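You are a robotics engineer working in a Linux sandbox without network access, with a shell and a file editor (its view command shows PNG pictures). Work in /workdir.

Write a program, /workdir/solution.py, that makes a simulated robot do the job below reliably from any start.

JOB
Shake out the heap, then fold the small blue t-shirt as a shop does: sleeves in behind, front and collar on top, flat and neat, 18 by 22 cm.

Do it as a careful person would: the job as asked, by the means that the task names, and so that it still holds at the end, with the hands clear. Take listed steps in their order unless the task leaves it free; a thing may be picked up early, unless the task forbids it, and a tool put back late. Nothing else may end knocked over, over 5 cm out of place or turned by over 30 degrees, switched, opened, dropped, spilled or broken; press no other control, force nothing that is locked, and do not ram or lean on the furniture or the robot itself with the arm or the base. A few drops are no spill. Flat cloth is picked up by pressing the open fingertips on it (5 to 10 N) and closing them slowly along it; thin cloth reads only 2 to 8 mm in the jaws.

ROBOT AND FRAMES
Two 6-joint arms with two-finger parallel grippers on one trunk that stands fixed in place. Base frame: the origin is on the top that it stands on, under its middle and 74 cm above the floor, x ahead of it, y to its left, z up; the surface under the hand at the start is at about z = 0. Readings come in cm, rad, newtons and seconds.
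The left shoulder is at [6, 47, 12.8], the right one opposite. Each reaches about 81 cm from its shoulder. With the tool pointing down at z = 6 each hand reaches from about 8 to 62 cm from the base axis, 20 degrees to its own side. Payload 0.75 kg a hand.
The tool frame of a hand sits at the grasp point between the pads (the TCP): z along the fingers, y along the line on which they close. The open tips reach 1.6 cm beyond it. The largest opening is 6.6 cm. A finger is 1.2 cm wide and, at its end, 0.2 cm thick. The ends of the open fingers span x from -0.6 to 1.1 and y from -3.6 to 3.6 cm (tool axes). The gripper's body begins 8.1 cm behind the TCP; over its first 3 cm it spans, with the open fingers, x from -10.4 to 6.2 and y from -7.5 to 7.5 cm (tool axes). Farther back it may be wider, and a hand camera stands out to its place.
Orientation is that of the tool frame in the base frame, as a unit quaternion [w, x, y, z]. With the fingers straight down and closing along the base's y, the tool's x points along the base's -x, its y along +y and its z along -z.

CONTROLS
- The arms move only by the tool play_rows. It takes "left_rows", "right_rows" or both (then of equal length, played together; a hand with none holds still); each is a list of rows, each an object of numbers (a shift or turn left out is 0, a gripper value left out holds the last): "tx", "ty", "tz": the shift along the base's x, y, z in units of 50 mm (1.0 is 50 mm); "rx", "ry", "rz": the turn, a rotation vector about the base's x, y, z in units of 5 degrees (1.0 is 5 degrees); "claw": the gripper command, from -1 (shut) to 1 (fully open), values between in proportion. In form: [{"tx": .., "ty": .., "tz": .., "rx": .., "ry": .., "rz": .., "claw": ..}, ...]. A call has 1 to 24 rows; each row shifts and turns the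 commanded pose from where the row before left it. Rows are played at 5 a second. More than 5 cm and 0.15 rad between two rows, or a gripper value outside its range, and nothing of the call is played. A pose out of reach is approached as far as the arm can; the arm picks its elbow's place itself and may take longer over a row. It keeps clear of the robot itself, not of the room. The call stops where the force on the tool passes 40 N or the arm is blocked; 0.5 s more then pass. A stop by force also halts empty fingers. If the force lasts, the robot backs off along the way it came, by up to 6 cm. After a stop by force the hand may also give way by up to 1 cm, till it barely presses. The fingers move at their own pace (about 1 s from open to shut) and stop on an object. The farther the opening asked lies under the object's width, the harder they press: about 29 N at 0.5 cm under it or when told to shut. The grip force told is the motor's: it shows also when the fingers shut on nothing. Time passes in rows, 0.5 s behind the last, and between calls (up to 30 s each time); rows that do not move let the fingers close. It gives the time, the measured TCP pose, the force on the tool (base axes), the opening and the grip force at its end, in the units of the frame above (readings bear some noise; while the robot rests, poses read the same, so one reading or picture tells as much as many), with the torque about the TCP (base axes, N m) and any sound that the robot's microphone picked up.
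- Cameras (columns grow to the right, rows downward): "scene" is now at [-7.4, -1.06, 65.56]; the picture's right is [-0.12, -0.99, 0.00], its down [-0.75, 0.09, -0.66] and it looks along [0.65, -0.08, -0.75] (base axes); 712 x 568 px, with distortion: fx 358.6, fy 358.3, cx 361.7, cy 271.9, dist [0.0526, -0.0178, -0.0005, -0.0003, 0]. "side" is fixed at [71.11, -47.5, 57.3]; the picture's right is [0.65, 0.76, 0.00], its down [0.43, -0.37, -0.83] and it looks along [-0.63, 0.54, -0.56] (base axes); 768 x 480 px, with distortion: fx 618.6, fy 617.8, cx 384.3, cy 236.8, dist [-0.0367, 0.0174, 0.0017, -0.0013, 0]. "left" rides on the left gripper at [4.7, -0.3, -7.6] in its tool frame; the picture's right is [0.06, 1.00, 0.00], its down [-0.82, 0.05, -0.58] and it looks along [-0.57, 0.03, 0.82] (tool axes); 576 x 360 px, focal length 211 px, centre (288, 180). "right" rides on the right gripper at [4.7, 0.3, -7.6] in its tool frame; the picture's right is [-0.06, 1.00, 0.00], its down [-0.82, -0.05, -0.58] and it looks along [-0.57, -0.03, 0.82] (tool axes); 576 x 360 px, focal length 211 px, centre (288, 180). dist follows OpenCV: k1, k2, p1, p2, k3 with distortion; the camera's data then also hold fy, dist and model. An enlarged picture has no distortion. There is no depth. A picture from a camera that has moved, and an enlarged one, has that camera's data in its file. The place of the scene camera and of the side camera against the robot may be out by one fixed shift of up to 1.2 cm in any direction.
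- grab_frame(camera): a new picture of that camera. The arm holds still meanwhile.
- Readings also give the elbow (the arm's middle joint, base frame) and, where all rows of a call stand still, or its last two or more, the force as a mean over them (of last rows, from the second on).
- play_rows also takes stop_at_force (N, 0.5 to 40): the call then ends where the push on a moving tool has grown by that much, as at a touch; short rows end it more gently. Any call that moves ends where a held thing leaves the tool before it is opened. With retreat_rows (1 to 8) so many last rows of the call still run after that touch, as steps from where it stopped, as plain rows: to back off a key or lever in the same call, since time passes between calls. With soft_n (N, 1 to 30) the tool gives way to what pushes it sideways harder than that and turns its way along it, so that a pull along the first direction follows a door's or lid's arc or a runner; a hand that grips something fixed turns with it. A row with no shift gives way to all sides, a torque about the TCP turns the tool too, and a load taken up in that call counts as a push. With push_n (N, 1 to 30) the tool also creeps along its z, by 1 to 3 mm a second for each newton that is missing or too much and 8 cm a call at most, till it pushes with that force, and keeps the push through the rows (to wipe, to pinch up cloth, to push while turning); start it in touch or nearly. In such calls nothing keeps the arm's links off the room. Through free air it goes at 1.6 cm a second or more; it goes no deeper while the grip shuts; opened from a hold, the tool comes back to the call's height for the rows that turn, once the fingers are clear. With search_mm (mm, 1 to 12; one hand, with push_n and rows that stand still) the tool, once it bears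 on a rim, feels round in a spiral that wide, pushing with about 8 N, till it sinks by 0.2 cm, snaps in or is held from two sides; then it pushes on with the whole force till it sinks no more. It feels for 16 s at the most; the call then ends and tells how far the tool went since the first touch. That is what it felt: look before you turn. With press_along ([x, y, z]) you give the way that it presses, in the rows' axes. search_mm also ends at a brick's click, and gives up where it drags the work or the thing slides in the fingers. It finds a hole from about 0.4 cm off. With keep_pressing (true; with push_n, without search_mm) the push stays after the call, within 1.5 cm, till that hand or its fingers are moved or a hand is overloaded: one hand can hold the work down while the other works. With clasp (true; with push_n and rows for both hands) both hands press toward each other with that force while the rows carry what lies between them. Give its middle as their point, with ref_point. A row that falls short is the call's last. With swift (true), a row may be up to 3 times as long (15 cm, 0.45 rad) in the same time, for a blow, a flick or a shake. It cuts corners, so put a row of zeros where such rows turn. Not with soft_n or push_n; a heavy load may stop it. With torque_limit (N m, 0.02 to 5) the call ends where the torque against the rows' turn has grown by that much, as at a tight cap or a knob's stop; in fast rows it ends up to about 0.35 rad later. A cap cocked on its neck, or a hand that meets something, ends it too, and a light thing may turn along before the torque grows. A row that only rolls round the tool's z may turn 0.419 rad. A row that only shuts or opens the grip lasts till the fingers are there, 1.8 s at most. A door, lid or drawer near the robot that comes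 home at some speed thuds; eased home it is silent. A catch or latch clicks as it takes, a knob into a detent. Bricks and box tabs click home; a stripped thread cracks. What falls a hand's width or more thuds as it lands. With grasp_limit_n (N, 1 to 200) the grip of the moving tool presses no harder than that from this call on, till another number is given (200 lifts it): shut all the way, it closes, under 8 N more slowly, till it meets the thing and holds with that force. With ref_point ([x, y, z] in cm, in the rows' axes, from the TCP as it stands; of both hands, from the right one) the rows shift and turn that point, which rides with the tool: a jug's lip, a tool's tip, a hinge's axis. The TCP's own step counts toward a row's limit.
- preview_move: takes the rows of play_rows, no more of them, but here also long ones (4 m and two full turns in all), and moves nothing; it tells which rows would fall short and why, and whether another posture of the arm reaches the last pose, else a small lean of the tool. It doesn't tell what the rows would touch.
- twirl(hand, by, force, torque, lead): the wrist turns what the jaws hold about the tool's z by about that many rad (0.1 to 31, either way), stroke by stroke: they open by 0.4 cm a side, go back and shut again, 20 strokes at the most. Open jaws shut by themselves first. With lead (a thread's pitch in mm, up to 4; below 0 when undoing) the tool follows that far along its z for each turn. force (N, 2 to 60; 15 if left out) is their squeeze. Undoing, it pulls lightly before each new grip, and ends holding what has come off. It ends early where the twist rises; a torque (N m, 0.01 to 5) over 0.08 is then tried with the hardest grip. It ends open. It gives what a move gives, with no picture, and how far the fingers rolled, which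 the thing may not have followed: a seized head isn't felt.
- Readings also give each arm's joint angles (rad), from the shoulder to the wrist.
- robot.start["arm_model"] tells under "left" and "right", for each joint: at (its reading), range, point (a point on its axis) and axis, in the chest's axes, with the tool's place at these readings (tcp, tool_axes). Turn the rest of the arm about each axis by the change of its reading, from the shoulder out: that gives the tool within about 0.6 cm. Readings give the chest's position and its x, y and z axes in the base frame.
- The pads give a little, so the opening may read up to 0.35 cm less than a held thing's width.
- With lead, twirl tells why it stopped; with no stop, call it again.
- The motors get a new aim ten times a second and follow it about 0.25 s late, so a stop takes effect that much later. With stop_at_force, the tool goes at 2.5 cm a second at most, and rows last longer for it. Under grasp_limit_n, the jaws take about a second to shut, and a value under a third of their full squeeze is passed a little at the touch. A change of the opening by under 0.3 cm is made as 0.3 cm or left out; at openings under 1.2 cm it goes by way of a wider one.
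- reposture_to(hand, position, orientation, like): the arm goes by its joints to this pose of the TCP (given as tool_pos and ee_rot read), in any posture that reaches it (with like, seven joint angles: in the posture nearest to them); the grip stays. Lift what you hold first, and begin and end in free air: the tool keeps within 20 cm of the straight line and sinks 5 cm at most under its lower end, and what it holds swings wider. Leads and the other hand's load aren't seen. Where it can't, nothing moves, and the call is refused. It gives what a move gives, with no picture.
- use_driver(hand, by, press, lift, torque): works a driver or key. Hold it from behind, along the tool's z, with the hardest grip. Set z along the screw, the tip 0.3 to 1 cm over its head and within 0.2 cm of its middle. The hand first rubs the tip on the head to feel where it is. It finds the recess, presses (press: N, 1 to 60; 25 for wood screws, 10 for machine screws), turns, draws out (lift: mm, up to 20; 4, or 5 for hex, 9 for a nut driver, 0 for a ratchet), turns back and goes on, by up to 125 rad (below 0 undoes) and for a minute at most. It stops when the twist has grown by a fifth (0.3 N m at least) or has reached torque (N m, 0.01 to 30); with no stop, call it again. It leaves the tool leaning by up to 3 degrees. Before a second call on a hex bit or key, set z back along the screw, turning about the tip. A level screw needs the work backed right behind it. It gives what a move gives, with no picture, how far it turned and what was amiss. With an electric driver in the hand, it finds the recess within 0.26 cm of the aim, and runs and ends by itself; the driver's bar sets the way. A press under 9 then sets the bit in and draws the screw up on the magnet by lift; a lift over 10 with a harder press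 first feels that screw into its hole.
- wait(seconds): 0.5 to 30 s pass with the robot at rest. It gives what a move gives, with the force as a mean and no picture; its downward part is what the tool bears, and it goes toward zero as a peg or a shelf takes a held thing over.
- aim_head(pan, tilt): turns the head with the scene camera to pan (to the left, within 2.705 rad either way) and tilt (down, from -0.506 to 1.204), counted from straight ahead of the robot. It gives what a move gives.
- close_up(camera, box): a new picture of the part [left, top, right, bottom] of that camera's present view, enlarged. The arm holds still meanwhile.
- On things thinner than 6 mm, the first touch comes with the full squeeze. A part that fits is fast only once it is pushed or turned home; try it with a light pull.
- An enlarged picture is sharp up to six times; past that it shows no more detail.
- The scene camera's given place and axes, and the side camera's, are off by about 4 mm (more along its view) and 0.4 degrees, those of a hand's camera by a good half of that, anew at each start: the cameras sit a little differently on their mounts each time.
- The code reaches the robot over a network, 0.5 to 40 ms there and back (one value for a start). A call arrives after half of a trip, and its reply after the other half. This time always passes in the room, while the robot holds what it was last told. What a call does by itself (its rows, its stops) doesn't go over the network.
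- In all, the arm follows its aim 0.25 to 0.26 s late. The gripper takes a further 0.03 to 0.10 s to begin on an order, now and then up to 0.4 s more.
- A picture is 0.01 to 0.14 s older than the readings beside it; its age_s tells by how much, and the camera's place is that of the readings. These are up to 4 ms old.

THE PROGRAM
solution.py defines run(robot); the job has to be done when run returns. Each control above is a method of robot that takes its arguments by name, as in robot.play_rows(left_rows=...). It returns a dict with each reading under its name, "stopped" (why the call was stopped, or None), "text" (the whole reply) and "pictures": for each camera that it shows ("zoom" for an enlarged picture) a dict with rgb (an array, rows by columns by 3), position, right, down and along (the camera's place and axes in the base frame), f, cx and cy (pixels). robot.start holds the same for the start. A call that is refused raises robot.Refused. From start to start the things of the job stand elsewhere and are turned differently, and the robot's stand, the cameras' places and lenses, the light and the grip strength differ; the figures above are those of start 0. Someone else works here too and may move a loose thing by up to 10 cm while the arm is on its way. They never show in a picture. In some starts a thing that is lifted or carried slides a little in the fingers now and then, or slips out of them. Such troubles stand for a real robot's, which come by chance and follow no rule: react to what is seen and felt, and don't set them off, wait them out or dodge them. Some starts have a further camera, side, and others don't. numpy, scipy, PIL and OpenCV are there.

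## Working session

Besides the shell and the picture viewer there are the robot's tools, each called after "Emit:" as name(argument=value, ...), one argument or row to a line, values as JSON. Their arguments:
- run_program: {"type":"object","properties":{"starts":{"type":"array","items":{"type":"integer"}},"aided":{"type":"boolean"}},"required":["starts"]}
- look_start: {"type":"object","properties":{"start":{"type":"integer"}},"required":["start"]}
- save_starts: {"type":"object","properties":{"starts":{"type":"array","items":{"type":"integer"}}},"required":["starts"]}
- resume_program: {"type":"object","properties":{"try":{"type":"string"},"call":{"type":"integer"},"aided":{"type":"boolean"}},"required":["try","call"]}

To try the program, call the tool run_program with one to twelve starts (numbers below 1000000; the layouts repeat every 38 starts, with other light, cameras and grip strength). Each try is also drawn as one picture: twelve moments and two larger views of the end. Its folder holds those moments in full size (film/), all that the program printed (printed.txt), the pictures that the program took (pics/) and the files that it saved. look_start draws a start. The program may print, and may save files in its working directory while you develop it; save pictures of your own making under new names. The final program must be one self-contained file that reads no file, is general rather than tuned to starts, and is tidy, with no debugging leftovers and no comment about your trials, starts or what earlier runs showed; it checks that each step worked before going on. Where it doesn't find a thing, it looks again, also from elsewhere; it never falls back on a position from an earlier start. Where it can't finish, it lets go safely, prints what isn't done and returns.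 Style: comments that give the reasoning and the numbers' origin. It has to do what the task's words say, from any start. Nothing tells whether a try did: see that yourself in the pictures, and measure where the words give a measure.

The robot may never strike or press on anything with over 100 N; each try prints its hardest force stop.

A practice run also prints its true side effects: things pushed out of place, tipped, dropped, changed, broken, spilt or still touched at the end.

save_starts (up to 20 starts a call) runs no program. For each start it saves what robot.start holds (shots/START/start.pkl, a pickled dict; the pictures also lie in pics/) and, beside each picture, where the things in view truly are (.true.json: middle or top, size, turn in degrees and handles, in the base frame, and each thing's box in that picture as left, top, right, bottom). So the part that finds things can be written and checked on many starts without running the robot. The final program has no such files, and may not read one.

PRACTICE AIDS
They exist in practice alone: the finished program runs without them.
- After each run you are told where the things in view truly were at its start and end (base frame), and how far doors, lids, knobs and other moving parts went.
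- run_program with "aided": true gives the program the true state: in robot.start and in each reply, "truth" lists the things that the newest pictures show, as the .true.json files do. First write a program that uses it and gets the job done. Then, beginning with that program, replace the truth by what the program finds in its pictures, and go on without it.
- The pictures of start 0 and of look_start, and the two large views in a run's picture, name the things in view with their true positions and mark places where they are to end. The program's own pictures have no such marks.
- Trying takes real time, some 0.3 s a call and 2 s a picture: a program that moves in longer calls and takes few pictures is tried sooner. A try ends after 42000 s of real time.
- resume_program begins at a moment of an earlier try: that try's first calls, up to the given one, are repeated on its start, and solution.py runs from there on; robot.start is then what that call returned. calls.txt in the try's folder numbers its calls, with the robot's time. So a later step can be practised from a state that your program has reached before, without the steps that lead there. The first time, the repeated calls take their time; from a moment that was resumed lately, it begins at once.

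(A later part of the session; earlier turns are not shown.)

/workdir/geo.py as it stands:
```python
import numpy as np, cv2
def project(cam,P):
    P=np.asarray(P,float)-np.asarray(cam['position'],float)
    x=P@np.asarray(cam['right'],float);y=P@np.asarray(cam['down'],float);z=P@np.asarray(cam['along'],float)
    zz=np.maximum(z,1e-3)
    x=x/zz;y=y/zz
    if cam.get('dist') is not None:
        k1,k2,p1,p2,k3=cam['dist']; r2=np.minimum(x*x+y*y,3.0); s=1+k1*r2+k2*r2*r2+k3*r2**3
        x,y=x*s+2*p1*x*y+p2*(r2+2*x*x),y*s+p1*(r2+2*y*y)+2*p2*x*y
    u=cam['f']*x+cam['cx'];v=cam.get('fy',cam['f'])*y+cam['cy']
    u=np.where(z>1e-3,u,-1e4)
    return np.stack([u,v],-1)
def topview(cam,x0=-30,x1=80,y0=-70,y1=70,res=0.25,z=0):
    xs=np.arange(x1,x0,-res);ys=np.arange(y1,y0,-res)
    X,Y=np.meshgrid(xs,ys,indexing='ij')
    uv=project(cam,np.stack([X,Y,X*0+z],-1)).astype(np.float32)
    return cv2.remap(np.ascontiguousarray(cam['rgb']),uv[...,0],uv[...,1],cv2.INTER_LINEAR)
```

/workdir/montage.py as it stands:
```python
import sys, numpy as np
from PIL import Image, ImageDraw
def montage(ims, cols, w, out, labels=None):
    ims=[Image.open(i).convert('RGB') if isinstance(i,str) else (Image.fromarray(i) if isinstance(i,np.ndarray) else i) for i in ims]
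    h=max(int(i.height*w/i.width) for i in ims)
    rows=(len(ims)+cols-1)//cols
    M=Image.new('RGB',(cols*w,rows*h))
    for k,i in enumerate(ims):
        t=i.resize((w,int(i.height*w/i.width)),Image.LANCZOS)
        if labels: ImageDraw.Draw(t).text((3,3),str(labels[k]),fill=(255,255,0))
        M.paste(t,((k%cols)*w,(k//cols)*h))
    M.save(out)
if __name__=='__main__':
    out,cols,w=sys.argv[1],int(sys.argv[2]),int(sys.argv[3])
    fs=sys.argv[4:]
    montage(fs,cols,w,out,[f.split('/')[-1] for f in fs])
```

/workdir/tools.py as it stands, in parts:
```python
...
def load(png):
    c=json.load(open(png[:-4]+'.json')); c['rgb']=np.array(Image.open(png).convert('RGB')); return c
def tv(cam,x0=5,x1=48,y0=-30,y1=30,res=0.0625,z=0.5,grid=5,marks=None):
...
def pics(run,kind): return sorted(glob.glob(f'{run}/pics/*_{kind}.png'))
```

Emit:
run_program(
  starts=[0,1,10,11,16,20,24,25,32,36,26,33],
  aided=true,
)

```text
start 0: the program ran to its end; ended at 100 s after 75 calls; force stops 0; side effects: none; picture: runs/007_start0/film.png
truly, at the start (base frame, cm): small blue t-shirt middle [42.3, -7.6, 2.8], its own corners (two of the hem, then the upper outer ends) [[48.2, -4.8, 0.2], [40.4, -0.1, 0.2], [36.3, 0.0, 0.1], [51.0, -11.0, 0.1]], the middle of its top edge [33.4, -12.6, 0.2], 20% lying open
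truly, at the end (base frame, cm): small blue t-shirt middle [18.7, -1.4, 1.6], its own corners (two of the hem, then the upper outer ends) [[6.4, -8.3, 0.8], [9.3, 3.7, 1.1], [18.3, 15.3, 1.0], [23.6, -1.2, 2.2]], the middle of its top edge [8.1, -3.0, 1.9], 35% lying open
============================================================================================================================================================================================================================================================================================================================================================================================================================================================================================================================================================================================================================================================================================================================================================================================================================================================================================================================================================================================================================================================================================================================================================================================================================================================================================================================================================================================================================================================================================================================================================================================================================================================================================================================================================================================================================================================================================================================================================================================================================================================================================================================================================================================================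=======================================================================================================================================================================================================================================================================================================================================================================================

start 1: the program ran to its end; ended at 36 s after 34 calls; force stops 0; side effects: none; picture: runs/007_start1/film.png
truly, at the start (base frame, cm): small blue t-shirt middle [25.9, -1.4, 2.8], its own corners (two of the hem, then the upper outer ends) [[32.1, 0.6, 0.2], [24.9, 6.3, 0.2], [20.8, 6.8, 0.1], [34.1, -5.8, 0.1]], the middle of its top edge [16.5, -5.3, 0.2], 20% lying open
truly, at the end (base frame, cm): small blue t-shirt middle [24.6, -4.4, 0.7], its own corners (two of the hem, then the upper outer ends) [[39.5, -25.0, 0.3], [45.9, 5.3, 0.2], [18.3, 20.8, 0.1], [15.8, -24.2, 0.1]], the middle of its top edge [22.8, -1.3, 0.2], 72% lying open
===============================================================================================================================================================================================================================================================================================================================================================================================================================================================================================================================================================================================================================================================================================================================================================================================================================================================================================================================================================================================================================================================================================================================================================================================================================================================================================================================================================================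====================================================================================================================================================================================================================================================================================================================================================================================================================================================================================================================================================================================================================================================================================================================================================================================================================================================================================================================================================================================================================================================================================================================================================================================================================

start 10: the program ran to its end; ended at 94 s after 72 calls; force stops 0; side effects: child tee is still touched; picture: runs/007_start10/film.png
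truly, at the start (base frame, cm): small blue t-shirt middle [33.9, -10.1, 2.8], its own corners (two of the hem, then the upper outer ends) [[40.1, -8.1, 0.2], [32.9, -2.4, 0.2], [28.8, -1.9, 0.1], [42.1, -14.5, 0.1]], the middle of its top edge [24.4, -14.0, 0.2], 20% lying open
truly, at the end (base frame, cm): small blue t-shirt middle [14.0, -5.3, 1.7], its own corners (two of the hem, then the upper outer ends) [[5.3, -16.0, 1.4], [6.9, -2.4, 2.0], [12.8, -9.5, 0.8], [16.0, -16.2, 0.4]], the middle of its top edge [5.0, -1.2, 3.7], 28% lying open
============================================================================================================================================================================================================================================================================================================================================================================================================================================================================================================================================================================================================================================================================================================================================================================================================================================================================================================================================================================================================================================================================================================================================================================================================================================================================================================================================================================================================================================================================================================================================================================================================================================================================================================================================================================================================================================================================================================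=======================================================================================================================================================================================================================================================================================================================================================================================================================================================================================================================================================================================================================================================================================

start 11: the program ran to its end; ended at 51 s after 36 calls; force stops 0; side effects: none; picture: runs/007_start11/film.png
truly, at the start (base frame, cm): small blue t-shirt middle [29.9, -5.3, 2.8], its own corners (two of the hem, then the upper outer ends) [[35.9, -2.7, 0.2], [28.2, 2.3, 0.2], [24.1, 2.4, 0.1], [38.6, -8.9, 0.1]], the middle of its top edge [20.9, -10.1, 0.2], 21% lying open
truly, at the end (base frame, cm): small blue t-shirt middle [30.9, -2.9, 1.6], its own corners (two of the hem, then the upper outer ends) [[12.1, -7.4, 0.7], [10.2, 1.5, 2.1], [40.6, -4.1, 0.9], [42.7, -3.4, 2.6]], the middle of its top edge [47.7, 0.6, 0.5], 44% lying open
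================================================================================================================================================================================================================================================================================================================================================================================================================================================================================================================================================================================================================================================================================================================================================================================================================================================================================================================================================================================================================================================================================================================================================================================================================================================================================================================================================================================================================================================================================================================================================================================================================================================================================================================================================================================================================================================================================================================================================================================================================================================================================================================================================================================================================================================================================================================================================================================================================================================================================================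===================================================================================================

start 16: the program ran to its end; ended at 45 s after 32 calls; force stops 0; side effects: none; picture: runs/007_start16/film.png
truly, at the start (base frame, cm): small blue t-shirt middle [36.7, -12.2, 2.8], its own corners (two of the hem, then the upper outer ends) [[43.2, -11.5, 0.2], [37.3, -4.5, 0.2], [33.5, -3.1, 0.1], [43.8, -18.2, 0.1]], the middle of its top edge [26.7, -14.0, 0.2], 21% lying open
truly, at the end (base frame, cm): small blue t-shirt middle [31.4, 3.3, 1.8], its own corners (two of the hem, then the upper outer ends) [[12.3, 5.2, 1.6], [37.1, -3.4, 3.5], [35.0, -2.3, 0.1], [33.2, -4.2, 1.1]], the middle of its top edge [44.8, 1.3, 0.2], 28% lying open
==============================================================================================================================================================================================================================================================================================================================================================================================================================================================================================================================================================================================================================================================================================================================================================================================================================================================================================================================================================================================================================================================================================================================================================================================================================================================================================================================================================================================================================================================================================================================================================================================================================================================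=====================================================================================================================================================================================================================================================================================================================================================================================================================================================================================================================================================================================================================================================================================================================================================================================================================================================================================================================================

start 20: the program ran to its end; ended at 52 s after 36 calls; force stops 0; side effects: none; picture: runs/007_start20/film.png
truly, at the start (base frame, cm): small blue t-shirt middle [41.9, -8.5, 2.8], its own corners (two of the hem, then the upper outer ends) [[47.2, -4.6, 0.2], [38.5, -1.6, 0.2], [34.5, -2.4, 0.1], [51.2, -10.0, 0.1]], the middle of its top edge [34.3, -15.3, 0.2], 21% lying open
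truly, at the end (base frame, cm): small blue t-shirt middle [12.4, -7.1, 2.0], its own corners (two of the hem, then the upper outer ends) [[29.9, -11.1, 0.2], [26.8, -7.5, 1.8], [15.7, 5.1, 0.7], [1.6, -11.0, 3.0]], the middle of its top edge [17.3, -7.7, 2.3], 27% lying open
========================================================================================================================================================================================================================================================================================================================================================================================================================================================================================================================================================================================================================================================================================================================================================================================================================================================================================================================================================================================================================================================================================================================================================================================================================================================================================================================================================================================================================================================================================================================================================================================================================================================================================================================================================================================================================================================================================================================================================================================================================================================================================================================================================================================================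===========================================================================================================================================================================================================================================================================================================================================================================================

start 24: the program ran to its end; ended at 47 s after 34 calls; force stops 0; side effects: none; picture: runs/007_start24/film.png
truly, at the start (base frame, cm): small blue t-shirt middle [39.3, -11.7, 2.8], its own corners (two of the hem, then the upper outer ends) [[44.6, -7.9, 0.2], [36.1, -4.6, 0.2], [32.1, -5.2, 0.1], [48.4, -13.5, 0.1]], the middle of its top edge [31.4, -18.1, 0.2], 21% lying open
truly, at the end (base frame, cm): small blue t-shirt middle [30.9, 0.8, 1.3], its own corners (two of the hem, then the upper outer ends) [[25.9, -11.4, 0.2], [19.4, -0.5, 0.5], [36.7, 6.6, 2.0], [46.1, -10.8, 0.2]], the middle of its top edge [46.8, 8.1, 0.5], 56% lying open
=====================================================================================================================================================================================================================================================================================================================================================================================================================================================================================================================================================================================================================================================================================================================================================================================================================================================================================================================================================================================================================================================================================================================================================================================================================================================================================================================================================================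==============================================================================================================================================================================================================================================================================================================================================================================================================================================================================================================================================================================================================================================================================================================================================================================================================================================================================================================================================================================================================================================================================================================================================================================================================================

start 25: the program ran to its end; ended at 44 s after 35 calls; force stops 0; side effects: none; picture: runs/007_start25/film.png
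truly, at the start (base frame, cm): small blue t-shirt middle [31.9, -8.1, 2.8], its own corners (two of the hem, then the upper outer ends) [[38.0, -5.7, 0.2], [30.4, -0.5, 0.2], [26.4, -0.1, 0.1], [40.4, -12.0, 0.1]], the middle of its top edge [22.7, -12.5, 0.2], 20% lying open
truly, at the end (base frame, cm): small blue t-shirt middle [24.7, -1.0, 1.3], its own corners (two of the hem, then the upper outer ends) [[33.6, -5.1, 1.7], [10.4, 7.5, 1.1], [43.6, 13.2, 0.8], [11.4, -13.3, 1.9]], the middle of its top edge [34.9, -11.7, 0.2], 55% lying open
===========================================================================================================================================================================================================================================================================================================================================================================================================================================================================================================================================================================================================================================================================================================================================================================================================================================================================================================================================================================================================================================================================================================================================================================================================================================================================================================================================================================================================================================================================================================================================================================================================================================================================================================================================================================================================================================================================================================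========================================================================================================================================================================================================================================================================================================================================================================================================================================================================================================================================================================================================================================================================================

start 32: the program ran to its end; ended at 44 s after 32 calls; force stops 0; side effects: none; picture: runs/007_start32/film.png
truly, at the start (base frame, cm): small blue t-shirt middle [27.9, -3.1, 2.8], its own corners (two of the hem, then the upper outer ends) [[33.5, 0.1, 0.2], [25.3, 4.2, 0.2], [21.2, 3.9, 0.1], [36.8, -5.7, 0.1]], the middle of its top edge [19.4, -8.9, 0.2], 20% lying open
truly, at the end (base frame, cm): small blue t-shirt middle [25.4, 5.7, 1.6], its own corners (two of the hem, then the upper outer ends) [[12.0, 8.1, 2.7], [27.2, 14.3, 2.5], [45.3, -1.8, 0.1], [27.7, 10.0, 3.5]], the middle of its top edge [35.4, 5.7, 0.2], 35% lying open
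================================================================================================================================================================================================================================================================================================================================================================================================================================================================================================================================================================================================================================================================================================================================================================================================================================================================================================================================================================================================================================================================================================================================================================================================================================================================================================================================================================================================================================================================================================================================================================================================================================================================================================================================================================================================================================================================================================================================================================================================================================================================================================================================================================================================================================================================================================================================================================================================================================================================================================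===================================================================================================

start 36: the program ran to its end; ended at 44 s after 34 calls; force stops 0; side effects: none; picture: runs/007_start36/film.png
truly, at the start (base frame, cm): small blue t-shirt middle [38.1, -14.6, 2.8], its own corners (two of the hem, then the upper outer ends) [[43.9, -11.7, 0.2], [35.9, -7.2, 0.2], [31.8, -7.2, 0.1], [46.9, -17.7, 0.1]], the middle of its top edge [29.3, -19.9, 0.2], 20% lying open
truly, at the end (base frame, cm): small blue t-shirt middle [32.3, 13.4, 1.6], its own corners (two of the hem, then the upper outer ends) [[34.5, 26.2, 1.3], [9.8, 13.8, 2.5], [40.8, 25.6, -0.3], [40.9, -2.0, 0.2]], the middle of its top edge [30.6, 10.6, 0.2], 37% lying open
===========================================================================================================================================================================================================================================================================================================================================================================================================================================================================================================================================================================================================================================================================================================================================================================================================================================================================================================================================================================================================================================================================================================================================================================================================================================================================================================================================================================================================================================================================================================================================================================================================================================================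========================================================================================================================================================================================================================================================================================================================================================================================================================================================================================================================================================================================================================================================================================================================================================================================================================================================================================================================================

start 26: the program ran to its end; ended at 98 s after 72 calls; force stops 0; side effects: child tee is still touched; picture: runs/007_start26/film.png
truly, at the start (base frame, cm): small blue t-shirt middle [39.9, -2.2, 2.8], its own corners (two of the hem, then the upper outer ends) [[45.2, 1.7, 0.2], [36.5, 4.7, 0.2], [32.5, 4.0, 0.1], [49.1, -3.8, 0.1]], the middle of its top edge [32.2, -8.9, 0.2], 20% lying open
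truly, at the end (base frame, cm): small blue t-shirt middle [19.0, 0.1, 2.1], its own corners (two of the hem, then the upper outer ends) [[7.4, -5.2, 2.5], [7.3, -5.5, 1.3], [20.0, 3.3, 4.9], [24.5, -3.8, 5.0]], the middle of its top edge [11.4, 5.7, 3.3], 24% lying open
=============================================================================================================================================================================================================================================================================================================================================================================================================================================================================================================================================================================================================================================================================================================================================================================================================================================================================================================================================================================================================================================================================================================================================================================================================================================================================================================================================================================================================================================================================================================================================================================================================================================================================================================================================================================================================================================================================================================================================================================================================================================================================================================================================================================================================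======================================================================================================================================================================================================================================================================================================================================================================================

start 33: the program ran to its end; ended at 113 s after 77 calls; force stops 0; side effects: none; picture: runs/007_start33/film.png
truly, at the start (base frame, cm): small blue t-shirt middle [26.2, -3.2, 2.8], its own corners (two of the hem, then the upper outer ends) [[31.4, 0.7, 0.2], [22.8, 3.7, 0.2], [18.7, 3.0, 0.1], [35.4, -4.7, 0.1]], the middle of its top edge [18.5, -9.9, 0.2], 21% lying open
truly, at the end (base frame, cm): small blue t-shirt middle [17.7, -4.1, 2.2], its own corners (two of the hem, then the upper outer ends) [[14.2, -14.0, 1.2], [12.0, -7.1, 1.6], [14.7, -4.1, 2.9], [11.7, 1.9, 3.0]], the middle of its top edge [20.2, -11.0, 1.0], 22% lying open
=============================================================================================================================================================================================================================================================================================================================================================================================================================================================================================================================================================================================================================================================================================================================================================================================================================================================================================================================================================================================================================================================================================================================================================================================================================================================================================================================================================================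======================================================================================================================================================================================================================================================================================================================================================================================================================================================================================================================================================================================================================================================================================================================================================================================================================================================================================================================================================================================================================================================================================================================================================================================================================
```

```bash
cd /workdir; ls runs/007_start0; for d in runs/007*/; do echo $d $(grep -o "t=[0-9.]* real=[0-9]*" $d/printed.txt | tail -1) $(grep -E "^variant| area |Error" $d/printed.txt | tr '\n' ';'); done
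```

```text
calls.txt
film
film.png
log.txt
pics
printed.txt
solution.py
runs/007_start0/ t=100.2 real=2601 variant 0 shake 0 push 0 opening 3.0 a 8.0;heap area 328 rect [18.2 23.8];first lay area 984 rect [47. 29.9];flat area 1423 rect [47.2 43.8];side left area 1328 rect [44.9 44.6];side right area 1017 rect [32.3 45.5];end area 505 rect [30.4 22.7];
runs/007_start1/ t=36.0 real=1613 variant 1 shake 1 push 0 opening 4.2 a 8.0;heap area 304 rect [18.5 23.3];first lay area 1060 rect [47.1 32.2];flat area 1058 rect [47.1 31.8];
runs/007_start10/ t=94.2 real=2713 variant 2 shake 0 push 1 opening 5.4 a 8.0;heap area 304 rect [17.8 22.8];first lay area 1047 rect [45.8 32.6];flat area 1324 rect [43.4 42.2];side left area 877 rect [28. 42.4];side right area 680 rect [42.6 20. ];end area 342 rect [22.1 21.8];
runs/007_start11/ t=51.0 real=2126 variant 3 shake 1 push 1 opening 3.0 a 8.0;heap area 297 rect [17.6 22.7];first lay area 338 rect [17.4 25.5];flat area 640 rect [39.5 19.1];
runs/007_start16/ t=44.7 real=2149 variant 4 shake 0 push 0 opening 4.2 a 7.0;heap area 311 rect [18.5 23.1];first lay area 357 rect [19.4 27.5];flat area 409 rect [37.3 16.4];
runs/007_start20/ t=51.9 real=2349 variant 5 shake 1 push 0 opening 5.4 a 7.0;heap area 319 rect [23.1 17.6];first lay area 366 rect [17.9 29.2];flat area 386 rect [20.4 28.6];
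runs/007_start24/ t=46.4 real=1829 variant 6 shake 0 push 1 opening 3.0 a 7.0;heap area 292 rect [17.2 22.7];first lay area 788 rect [46.8 28.8];flat area 840 rect [28.4 38.6];
runs/007_start25/ t=44.0 real=2114 variant 7 shake 1 push 1 opening 4.2 a 7.0;heap area 318 rect [18.2 23.5];first lay area 477 rect [38.1 20.9];flat area 808 rect [34.4 33.8];
runs/007_start26/ t=97.9 real=2859 variant 10 shake 0 push 1 opening 4.2 a 6.0;heap area 300 rect [23. 17.4];first lay area 1061 rect [46.7 32.5];flat area 1388 rect [42. 43.2];side left area 862 rect [22.4 44.2];side right area 582 rect [15.5 44.3];end area 361 rect [25.1 18.5];
runs/007_start32/ t=43.4 real=2195 variant 8 shake 0 push 0 opening 5.4 a 6.0;heap area 297 rect [17.6 22.8];first lay area 341 rect [18.7 28.2];flat area 496 rect [18.8 41.9];
runs/007_start33/ t=113.0 real=3113 variant 11 shake 1 push 1 opening 5.4 a 6.0;heap area 299 rect [23. 17.5];first lay area 1052 rect [46.8 32.2];flat area 1277 rect [40.6 43.3];side left area 893 rect [41.1 29.6];side right area 606 rect [40.6 17.5];end area 323 rect [22.4 17.4];
runs/007_start36/ t=43.5 real=2058 variant 9 shake 1 push 0 opening 3.0 a 6.0;heap area 309 rect [17.6 23.3];first lay area 1077 rect [47.6 32.9];flat area 552 rect [25.3 37.5];
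```

```bash
cd /workdir; python3 -c "
from tools import *
ims=[];lab=[]
for s in (0,10,26,33):
    r=f'runs/007_start{s}'
    for z in pics(r,'zoom')[1:]:
        ims.append(tv(load(z),x0=-2,x1=58,y0=-32,y1=28,res=0.15,grid=10)); lab.append(f'{s}')
montage(ims,5,390,'v/a.png',lab)
ims=[];lab=[]
for s in (1,11,16,20,24,25,32,36):
    r=f'runs/007_start{s}'
    for z in pics(r,'zoom')[1:]:
        ims.append(tv(load(z),x0=-2,x1=58,y0=-32,y1=28,res=0.15,grid=10)); lab.append(f'{s}')
montage(ims,6,300,'v/b.png',lab)
"
```

```text
(no output)
```

View /workdir/v/a.png

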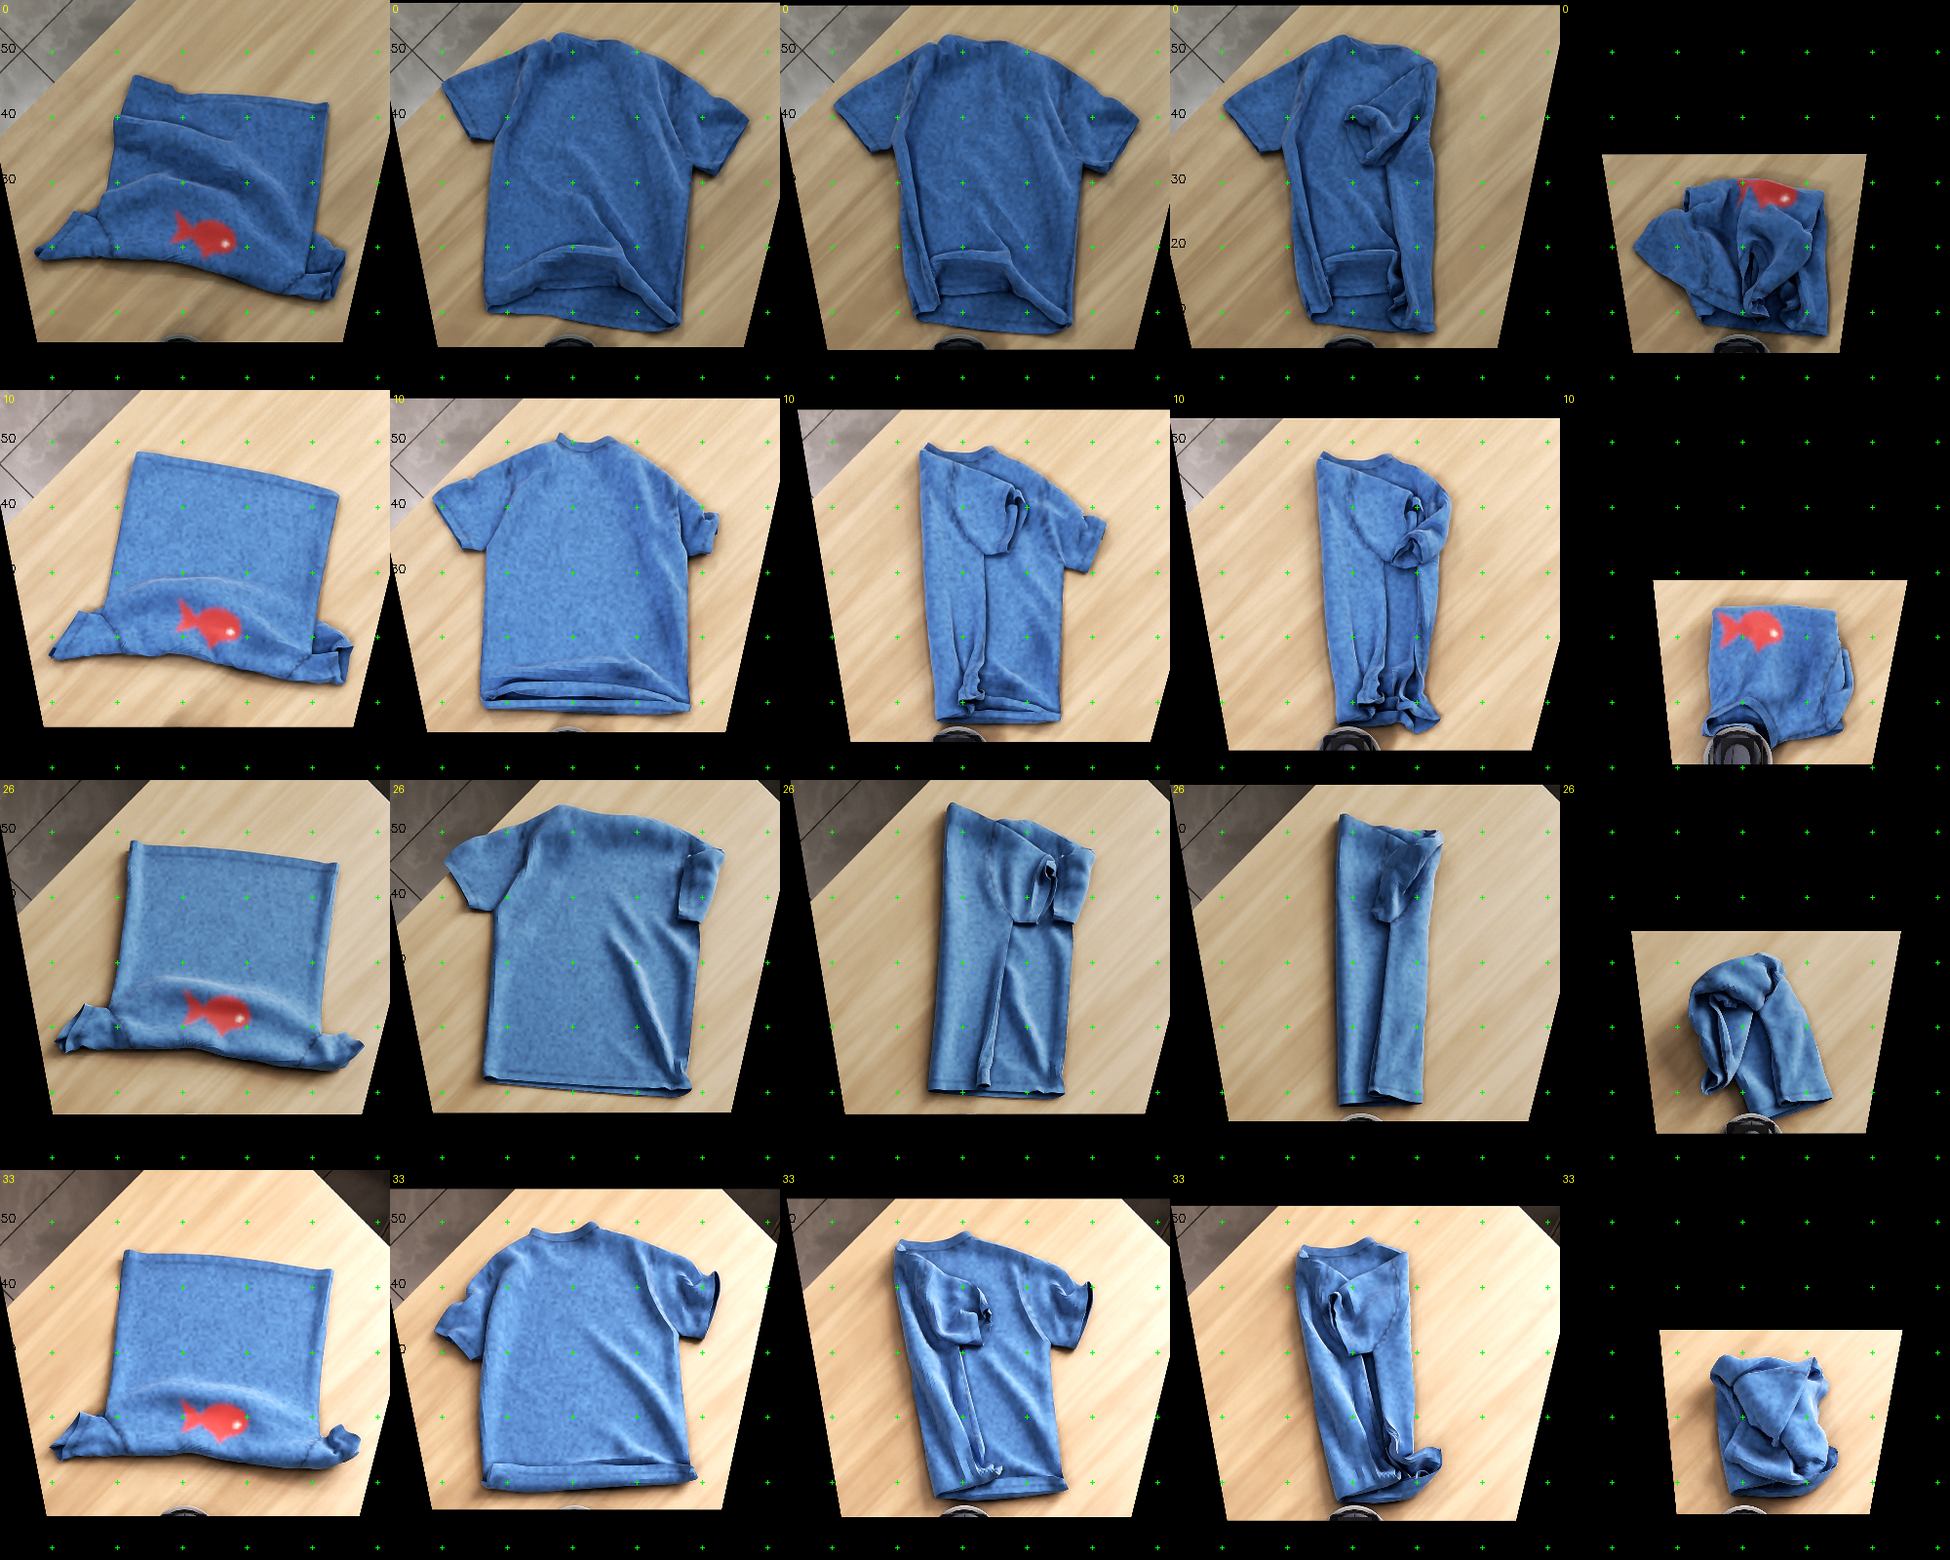

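View /workdir/v/b.png

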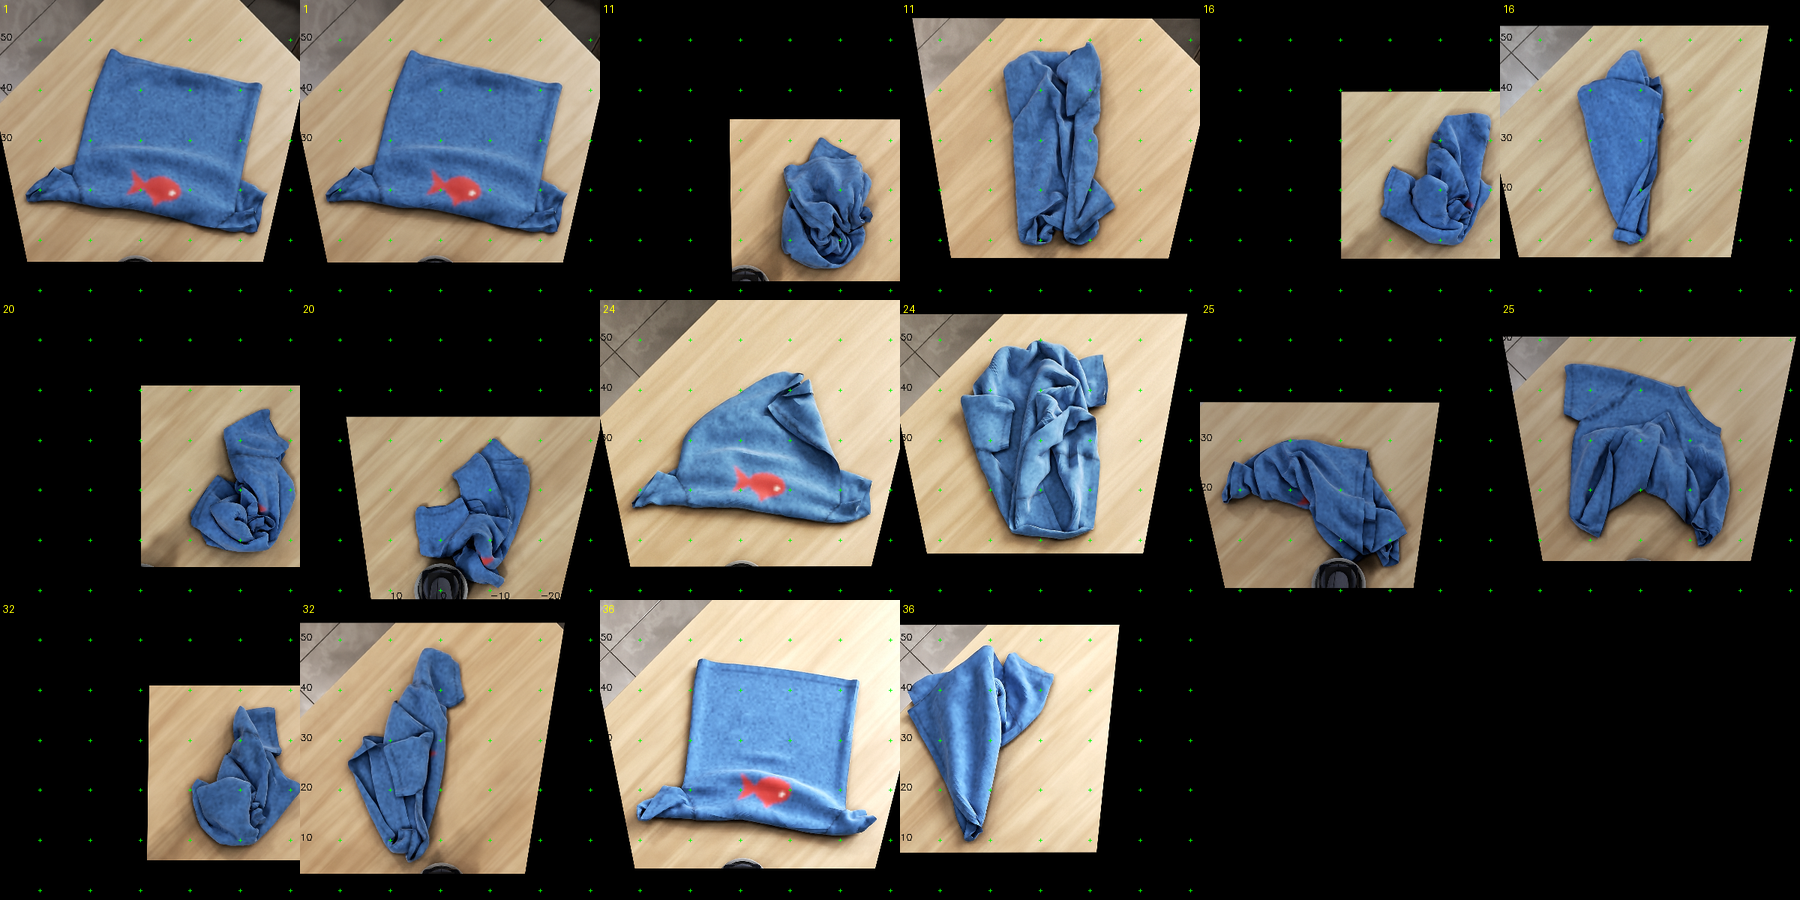

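```bash
cd /workdir; for s in 1 36 0 26; do echo == $s; grep -v " pic " runs/007_start$s/log.txt | grep -E "descend|close|lift|fold up|\|" | sed -E 's/real=[0-9]+ //; s/stop=None //' | cut -c1-175 | head -17; done; cat runs/007_start*/log.txt | grep "   |" | sed -E 's/[0-9.-]+/#/g' | sort | uniq -c | sort -rn | head -20
```

```text
== 1
[5] t=6.4 descend L [20.7, 6.83, 2.26] cmd[20.8, 6.8, 1.2] F[-0.4, 0.1, 7.6] w5.5 g0.0 R [34.1, -6.01, 2.15] cmd[34.1, -5.8, 1.2] F[0.9, 1.5, 4.8] w5.5 g0.2
[9] t=8.3 close L [20.66, 6.78, 2.18] cmd[20.8, 6.8, 1.2] F[-0.7, -0.1, 6.7] w0.33 g30.3 R [33.98, -5.93, 2.07] cmd[34.1, -5.8, 1.2] F[1.7, 0.4, 5.5] w0.57 g21.9
[10] t=11.1 lift L [34.95, 16.11, 40.88] cmd[36.0, 18.0, 41.0] F[-7.1, -11.7, -7.5] w0.33 g30.3 R [35.48, -20.46, 41.11] cmd[36.0, -22.0, 41.0] F[-5.4, 11.8, -7.2] w0.59 g21.4
     | left hand out of reach, approached as far as the arm can: row 2 (row 2: the arm is stretched; short by 3.0 cm and 0.0 rad)
     | right hand out of reach, approached as far as the arm can: row 2 (row 2: joint 5 at its end (1 is at the shoulder); short by 2.1 cm and 0.0 rad)
[20] t=22.8 descend L [47.51, 6.5, 2.04] cmd[46.7, 4.5, 1.2] F[1.3, -2.0, 1.6] w4.2 g0.0 R [38.27, -22.54, 2.66] cmd[40.3, -22.3, 1.2] F[0.6, 0.6, 0.9] w4.18 g0.1
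[24] t=24.1 close L [47.2, 6.39, 1.83] cmd[46.7, 4.5, 1.2] F[-4.5, 4.0, 3.3] w0.0 g23.5 R [38.18, -22.53, 2.42] cmd[40.3, -22.3, 1.2] F[0.1, -0.5, 0.6] w0.0 g23.9
[25] t=27.0 lift L [36.84, 13.43, 46.47] cmd[36.0, 11.8, 46.0] F[-3.5, 4.2, -5.7] w0.0 g23.3 R [34.0, -15.78, 46.79] cmd[36.0, -15.8, 46.0] F[-3.1, -3.8, -7.3] w0.0 g23.1
     | left hand out of reach, approached as far as the arm can: row 2 (row 2: the arm is stretched; short by 2.2 cm and 0.0 rad)
== 36
[5] t=7.4 descend L [31.91, -6.88, 1.99] cmd[31.8, -7.2, 1.2] F[0.5, -1.2, 2.1] w5.5 g0.1 R [47.07, -17.81, 2.08] cmd[46.9, -17.7, 1.2] F[1.3, 0.0, 7.7] w5.47 g0.0
[9] t=13.0 close L [31.6, -6.98, 1.88] cmd[31.8, -7.2, 1.2] F[-2.6, 5.6, 2.4] w0.23 g31.7 R [46.95, -17.58, 1.97] cmd[46.9, -17.7, 1.2] F[1.5, 2.1, 11.8] w0.48 g9.3
[10] t=16.2 lift L [35.73, 17.91, 41.7] cmd[36.0, 18.0, 41.0] F[-4.2, 3.1, -6.3] w0.23 g32.2 R [36.34, -22.13, 41.55] cmd[36.0, -22.0, 41.0] F[-5.4, -3.0, -7.0] w0.46 g9.1
     | left hand out of reach, approached as far as the arm can: row 2 (row 2: the arm is stretched; short by 3.1 cm and 0.0 rad)
     | right hand out of reach, approached as far as the arm can: row 2 (row 2: joint 5 at its end (1 is at the shoulder); short by 2.1 cm and 0.0 rad)
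[20] t=27.9 descend L [44.92, 6.57, 1.86] cmd[45.0, 6.6, 1.3] F[1.7, -1.7, 17.2] w4.22 g0.0 R [38.61, -22.05, 2.42] cmd[40.8, -21.8, 1.3] F[0.1, 0.3, 1.0] w4.15 g0.2
[24] t=29.4 close L [44.52, 6.09, 1.83] cmd[45.0, 6.6, 1.3] F[-0.7, -3.9, 14.2] w0.28 g32.4 R [38.53, -22.07, 2.23] cmd[40.8, -21.8, 1.3] F[0.4, -0.9, 1.0] w0.0 g24.7
[25] t=32.2 lift L [36.39, 12.02, 44.41] cmd[36.0, 12.4, 46.0] F[-1.5, 1.8, -5.1] w0.28 g31.7 R [33.89, -16.38, 46.45] cmd[36.0, -16.4, 46.0] F[-3.4, -3.2, -6.6] w0.0 g24.2
     | left hand out of reach, approached as far as the arm can: row 4 (row 4: the arm is stretched; short by 1.0 cm and 0.0 rad)
== 0
[5] t=7.1 descend L [36.14, 0.42, 2.24] cmd[36.3, 0.0, 1.2] F[0.9, -1.9, 1.4] w5.5 g0.1 R [51.06, -11.28, 2.05] cmd[51.0, -11.0, 1.2] F[4.1, 2.1, 14.8] w5.53 g1.1
[9] t=12.7 close L [36.1, 0.43, 1.97] cmd[36.3, 0.0, 1.2] F[0.0, 0.3, 1.3] w0.32 g10.7 R [51.13, -11.22, 1.97] cmd[51.0, -11.0, 1.2] F[1.4, 1.2, 11.1] w0.62 g17.4
[10] t=15.6 lift L [35.14, 16.8, 41.48] cmd[36.0, 18.0, 41.0] F[-5.5, -8.5, -7.9] w0.34 g11.5 R [36.52, -20.49, 39.8] cmd[36.0, -22.0, 41.0] F[-1.9, 11.9, -1.5] w0.67 g18.6
     | left hand out of reach, approached as far as the arm can: row 2 (row 2: the arm is stretched; short by 4.4 cm and 0.0 rad)
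     | right hand out of reach, approached as far as the arm can: row 2 (row 2: joint 5 at its end (1 is at the shoulder); short by 1.9 cm and 0.0 rad)
[20] t=27.8 descend L [45.62, 7.51, 1.89] cmd[45.2, 5.9, 1.2] F[0.5, -0.2, 13.8] w4.22 g1.0 R [38.91, -20.74, 2.18] cmd[41.0, -20.6, 1.2] F[-0.3, 0.9, 2.2] w4.18 g0.0
[24] t=29.6 close L [45.58, 7.42, 1.76] cmd[45.2, 5.9, 1.2] F[0.2, -0.3, 10.4] w0.16 g28.7 R [38.84, -20.81, 1.96] cmd[41.0, -20.6, 1.2] F[0.1, -0.2, 3.4] w0.19 g29.7
[25] t=32.4 lift L [37.06, 12.03, 43.87] cmd[36.0, 11.4, 46.0] F[-0.3, 1.1, -3.3] w0.16 g29.2 R [34.06, -15.55, 46.35] cmd[36.0, -15.4, 46.0] F[-2.4, -3.6, -6.8] w0.19 g29.3
[33] t=45.3 descend L [45.51, 20.78, 1.7] cmd[45.1, 19.0, 1.3] F[-2.4, 0.6, 16.1] w2.92 g0.0 R [10.92, 12.52, 1.88] cmd[12.9, 12.7, 1.2] F[-0.1, 1.8, 3.5] w2.99 g0.0
[37] t=46.7 close L [45.53, 20.6, 1.21] cmd[45.1, 19.0, 1.3] F[1.0, -0.4, 1.1] w0.0 g21.8 R [10.94, 12.53, 1.74] cmd[12.9, 12.7, 1.2] F[0.1, 3.6, 8.6] w0.17 g28.3
[38] t=48.8 fold up L [44.56, 7.05, 11.69] cmd[44.1, 5.0, 12.3] F[-5.4, 5.7, -1.3] w0.0 g22.1 R [10.68, 6.83, 4.75] cmd[12.6, 7.3, 6.6] F[0.4, 7.2, 0.0] w0.17 g28.7
[46] t=59.7 descend L [10.06, -14.5, 1.8] cmd[9.3, -16.1, 1.1] F[-0.6, 3.8, 8.1] w3.01 g0.1 R [37.25, -25.91, 2.14] cmd[39.2, -25.7, 1.3] F[0.8, 0.3, 2.1] w2.98 g0.1
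     | the left forearm leant on something, up to 8 N
[50] t=65.2 close L [10.19, -14.63, 1.8] cmd[9.3, -16.1, 1.1] F[0.1, 4.4, 6.4] w0.28 g5.7 R [37.11, -25.89, 1.94] cmd[39.2, -25.7, 1.3] F[-1.9, -0.5, 2.2] w0.26 g9.2
     | the left forearm leant on something, up to 4 N
[51] t=67.2 fold up L [10.15, -9.05, 3.76] cmd[9.6, -11.0, 6.4] F[-0.9, -7.4, 0.1] w0.19 g3.5 R [37.89, -13.91, 11.54] cmd[40.1, -13.2, 11.2] F[-2.9, -4.3, -1.5] w0.26 g9.9
     | the left forearm leant on something, up to 4 N
== 26
[5] t=6.8 descend L [32.4, 4.18, 2.13] cmd[32.5, 4.0, 1.2] F[0.1, -0.5, 4.1] w5.47 g0.1 R [49.2, -3.84, 2.36] cmd[49.1, -3.8, 1.2] F[1.6, 0.7, 7.2] w5.47 g0.1
[9] t=12.4 close L [32.32, 4.1, 2.01] cmd[32.5, 4.0, 1.2] F[-0.4, -1.1, 6.2] w0.4 g9.8 R [49.04, -3.58, 2.27] cmd[49.1, -3.8, 1.2] F[1.3, 3.1, 11.4] w0.61 g18.4
[10] t=15.2 lift L [35.74, 17.59, 41.0] cmd[36.0, 18.0, 41.0] F[-3.2, 3.0, -5.3] w0.4 g9.7 R [36.67, -21.11, 39.79] cmd[36.0, -22.0, 41.0] F[0.0, -0.1, -1.8] w0.36 g12.2
     | left hand out of reach, approached as far as the arm can: row 2 (row 2: joint 5 at its end (1 is at the shoulder); short by 3.8 cm and 0.0 rad)
[20] t=27.4 descend L [47.18, 6.89, 2.01] cmd[47.2, 6.2, 1.2] F[3.1, -1.3, 9.8] w4.21 g0.2 R [44.05, -22.1, 2.07] cmd[44.2, -22.0, 1.2] F[0.9, 0.3, 1.3] w4.25 g0.1
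[24] t=29.4 close L [47.05, 6.68, 1.95] cmd[47.2, 6.2, 1.2] F[1.2, -1.7, 11.6] w0.18 g26.6 R [44.0, -22.01, 1.78] cmd[44.2, -22.0, 1.2] F[0.3, 0.9, 9.9] w0.25 g27.1
[25] t=32.2 lift L [36.46, 12.15, 44.75] cmd[36.0, 12.2, 46.0] F[-1.5, 1.4, -3.8] w0.18 g26.9 R [36.1, -16.12, 46.03] cmd[36.0, -16.2, 46.0] F[-2.9, -3.6, -5.6] w0.25 g27.5
[33] t=46.3 descend L [45.82, 19.14, 2.02] cmd[45.9, 18.6, 1.2] F[-2.3, 2.0, 13.0] w4.1 g0.0 R [14.65, 13.0, 2.08] cmd[14.7, 12.9, 1.2] F[0.0, 4.7, 13.6] w4.21 g0.5
[37] t=52.1 close L [46.25, 19.57, 0.46] cmd[45.9, 18.6, 1.2] F[4.6, 2.3, 8.2] w0.22 g25.7 R [14.82, 12.77, 2.11] cmd[14.7, 12.9, 1.2] F[2.0, 3.1, 7.8] w0.4 g7.1
[38] t=54.3 fold up L [44.45, 4.39, 11.96] cmd[44.8, 3.6, 12.9] F[-6.4, 6.7, -2.6] w0.22 g25.7 R [13.9, 5.53, 5.93] cmd[14.2, 5.9, 7.7] F[-0.4, 6.7, 0.1] w0.4 g6.5
[46] t=65.3 descend L [10.58, -14.1, 1.78] cmd[10.9, -14.7, 1.2] F[-2.8, 4.9, 17.7] w4.03 g0.1 R [37.28, -16.7, 2.05] cmd[37.6, -16.5, 1.2] F[0.2, 0.4, 2.5] w4.18 g0.1
[50] t=66.9 close L [10.91, -14.11, 1.83] cmd[10.9, -14.7, 1.2] F[1.9, -4.3, 8.1] w0.22 g26.6 R [37.16, -16.38, 1.95] cmd[37.6, -16.5, 1.2] F[0.1, 1.3, 8.8] w0.32 g26.9
[51] t=68.3 fold up L [10.68, -7.63, 5.3] cmd[11.3, -8.4, 7.2] F[-0.1, -8.1, 0.4] w0.22 g26.5 R [37.38, -10.84, 6.9] cmd[38.1, -10.4, 7.1] F[-4.7, -3.9, -0.5] w0.32 g27.2
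[59] t=82.7 descend L [50.81, 1.72, 2.7] cmd[51.1, 1.1, 1.2] F[4.4, -1.1, 18.2] w4.21 g0.3 R [48.29, -12.39, 1.83] cmd[48.5, -12.1, 1.2] F[1.3, 0.3, 11.6] w4.25 g0.3
[63] t=88.6 close L [50.27, 1.69, 2.69] cmd[51.1, 1.1, 1.2] F[7.7, -8.3, 9.2] w0.29 g27.1 R [48.02, -12.17, 1.79] cmd[48.5, -12.1, 1.2] F[1.2, 2.9, 8.7] w0.0 g14.6
[64] t=90.9 fold up L [30.12, 3.82, 11.63] cmd[30.5, 2.6, 13.0] F[2.9, -6.0, -1.0] w0.29 g26.6 R [28.56, -10.95, 11.99] cmd[28.7, -10.6, 13.0] F[2.3, 4.7, 0.1] w0.0 g14.3
     10      | right hand out of reach, approached as far as the arm can: row # (row #: joint # at its end (# is at the shoulder); short by # cm and # rad)
     10      | left hand out of reach, approached as far as the arm can: row # (row #: the arm is stretched; short by # cm and # rad)
      6      | left hand out of reach, approached as far as the arm can: row # (row #: joint # at its end (# is at the shoulder); short by # cm and # rad)
      3      | the left forearm leant on something, up to # N
      3      | stopped in row # (left hand): the held thing left the tool; the commanded pose is now the measured one
      3      | left hand out of reach, approached as far as the arm can: row # (row #: the arm would meet the robot's body; short by # cm and # rad)
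      2      | right hand out of reach, approached as far as the arm can: row # (row #: the arm would meet the robot's body; short by # cm and # rad)
      1      | right hand out of reach, approached as far as the arm can: row # (row #: the arm is stretched; short by # cm and # rad)
```

```bash
cd /workdir; python3 -c "
from tools import *
ims=[];lab=[]
for s,k in ((1,2),(36,2),(0,2),(10,2),(26,2),(33,2),(16,0),(11,0)):
    r=f'runs/007_start{s}'
    for h in ('left','right'):
        ims.append(pics(r,h)[1+k]); lab.append(f'{s} {h}')
montage(ims,4,440,'v/a.png',lab)
"
```

```text
(no output)
```

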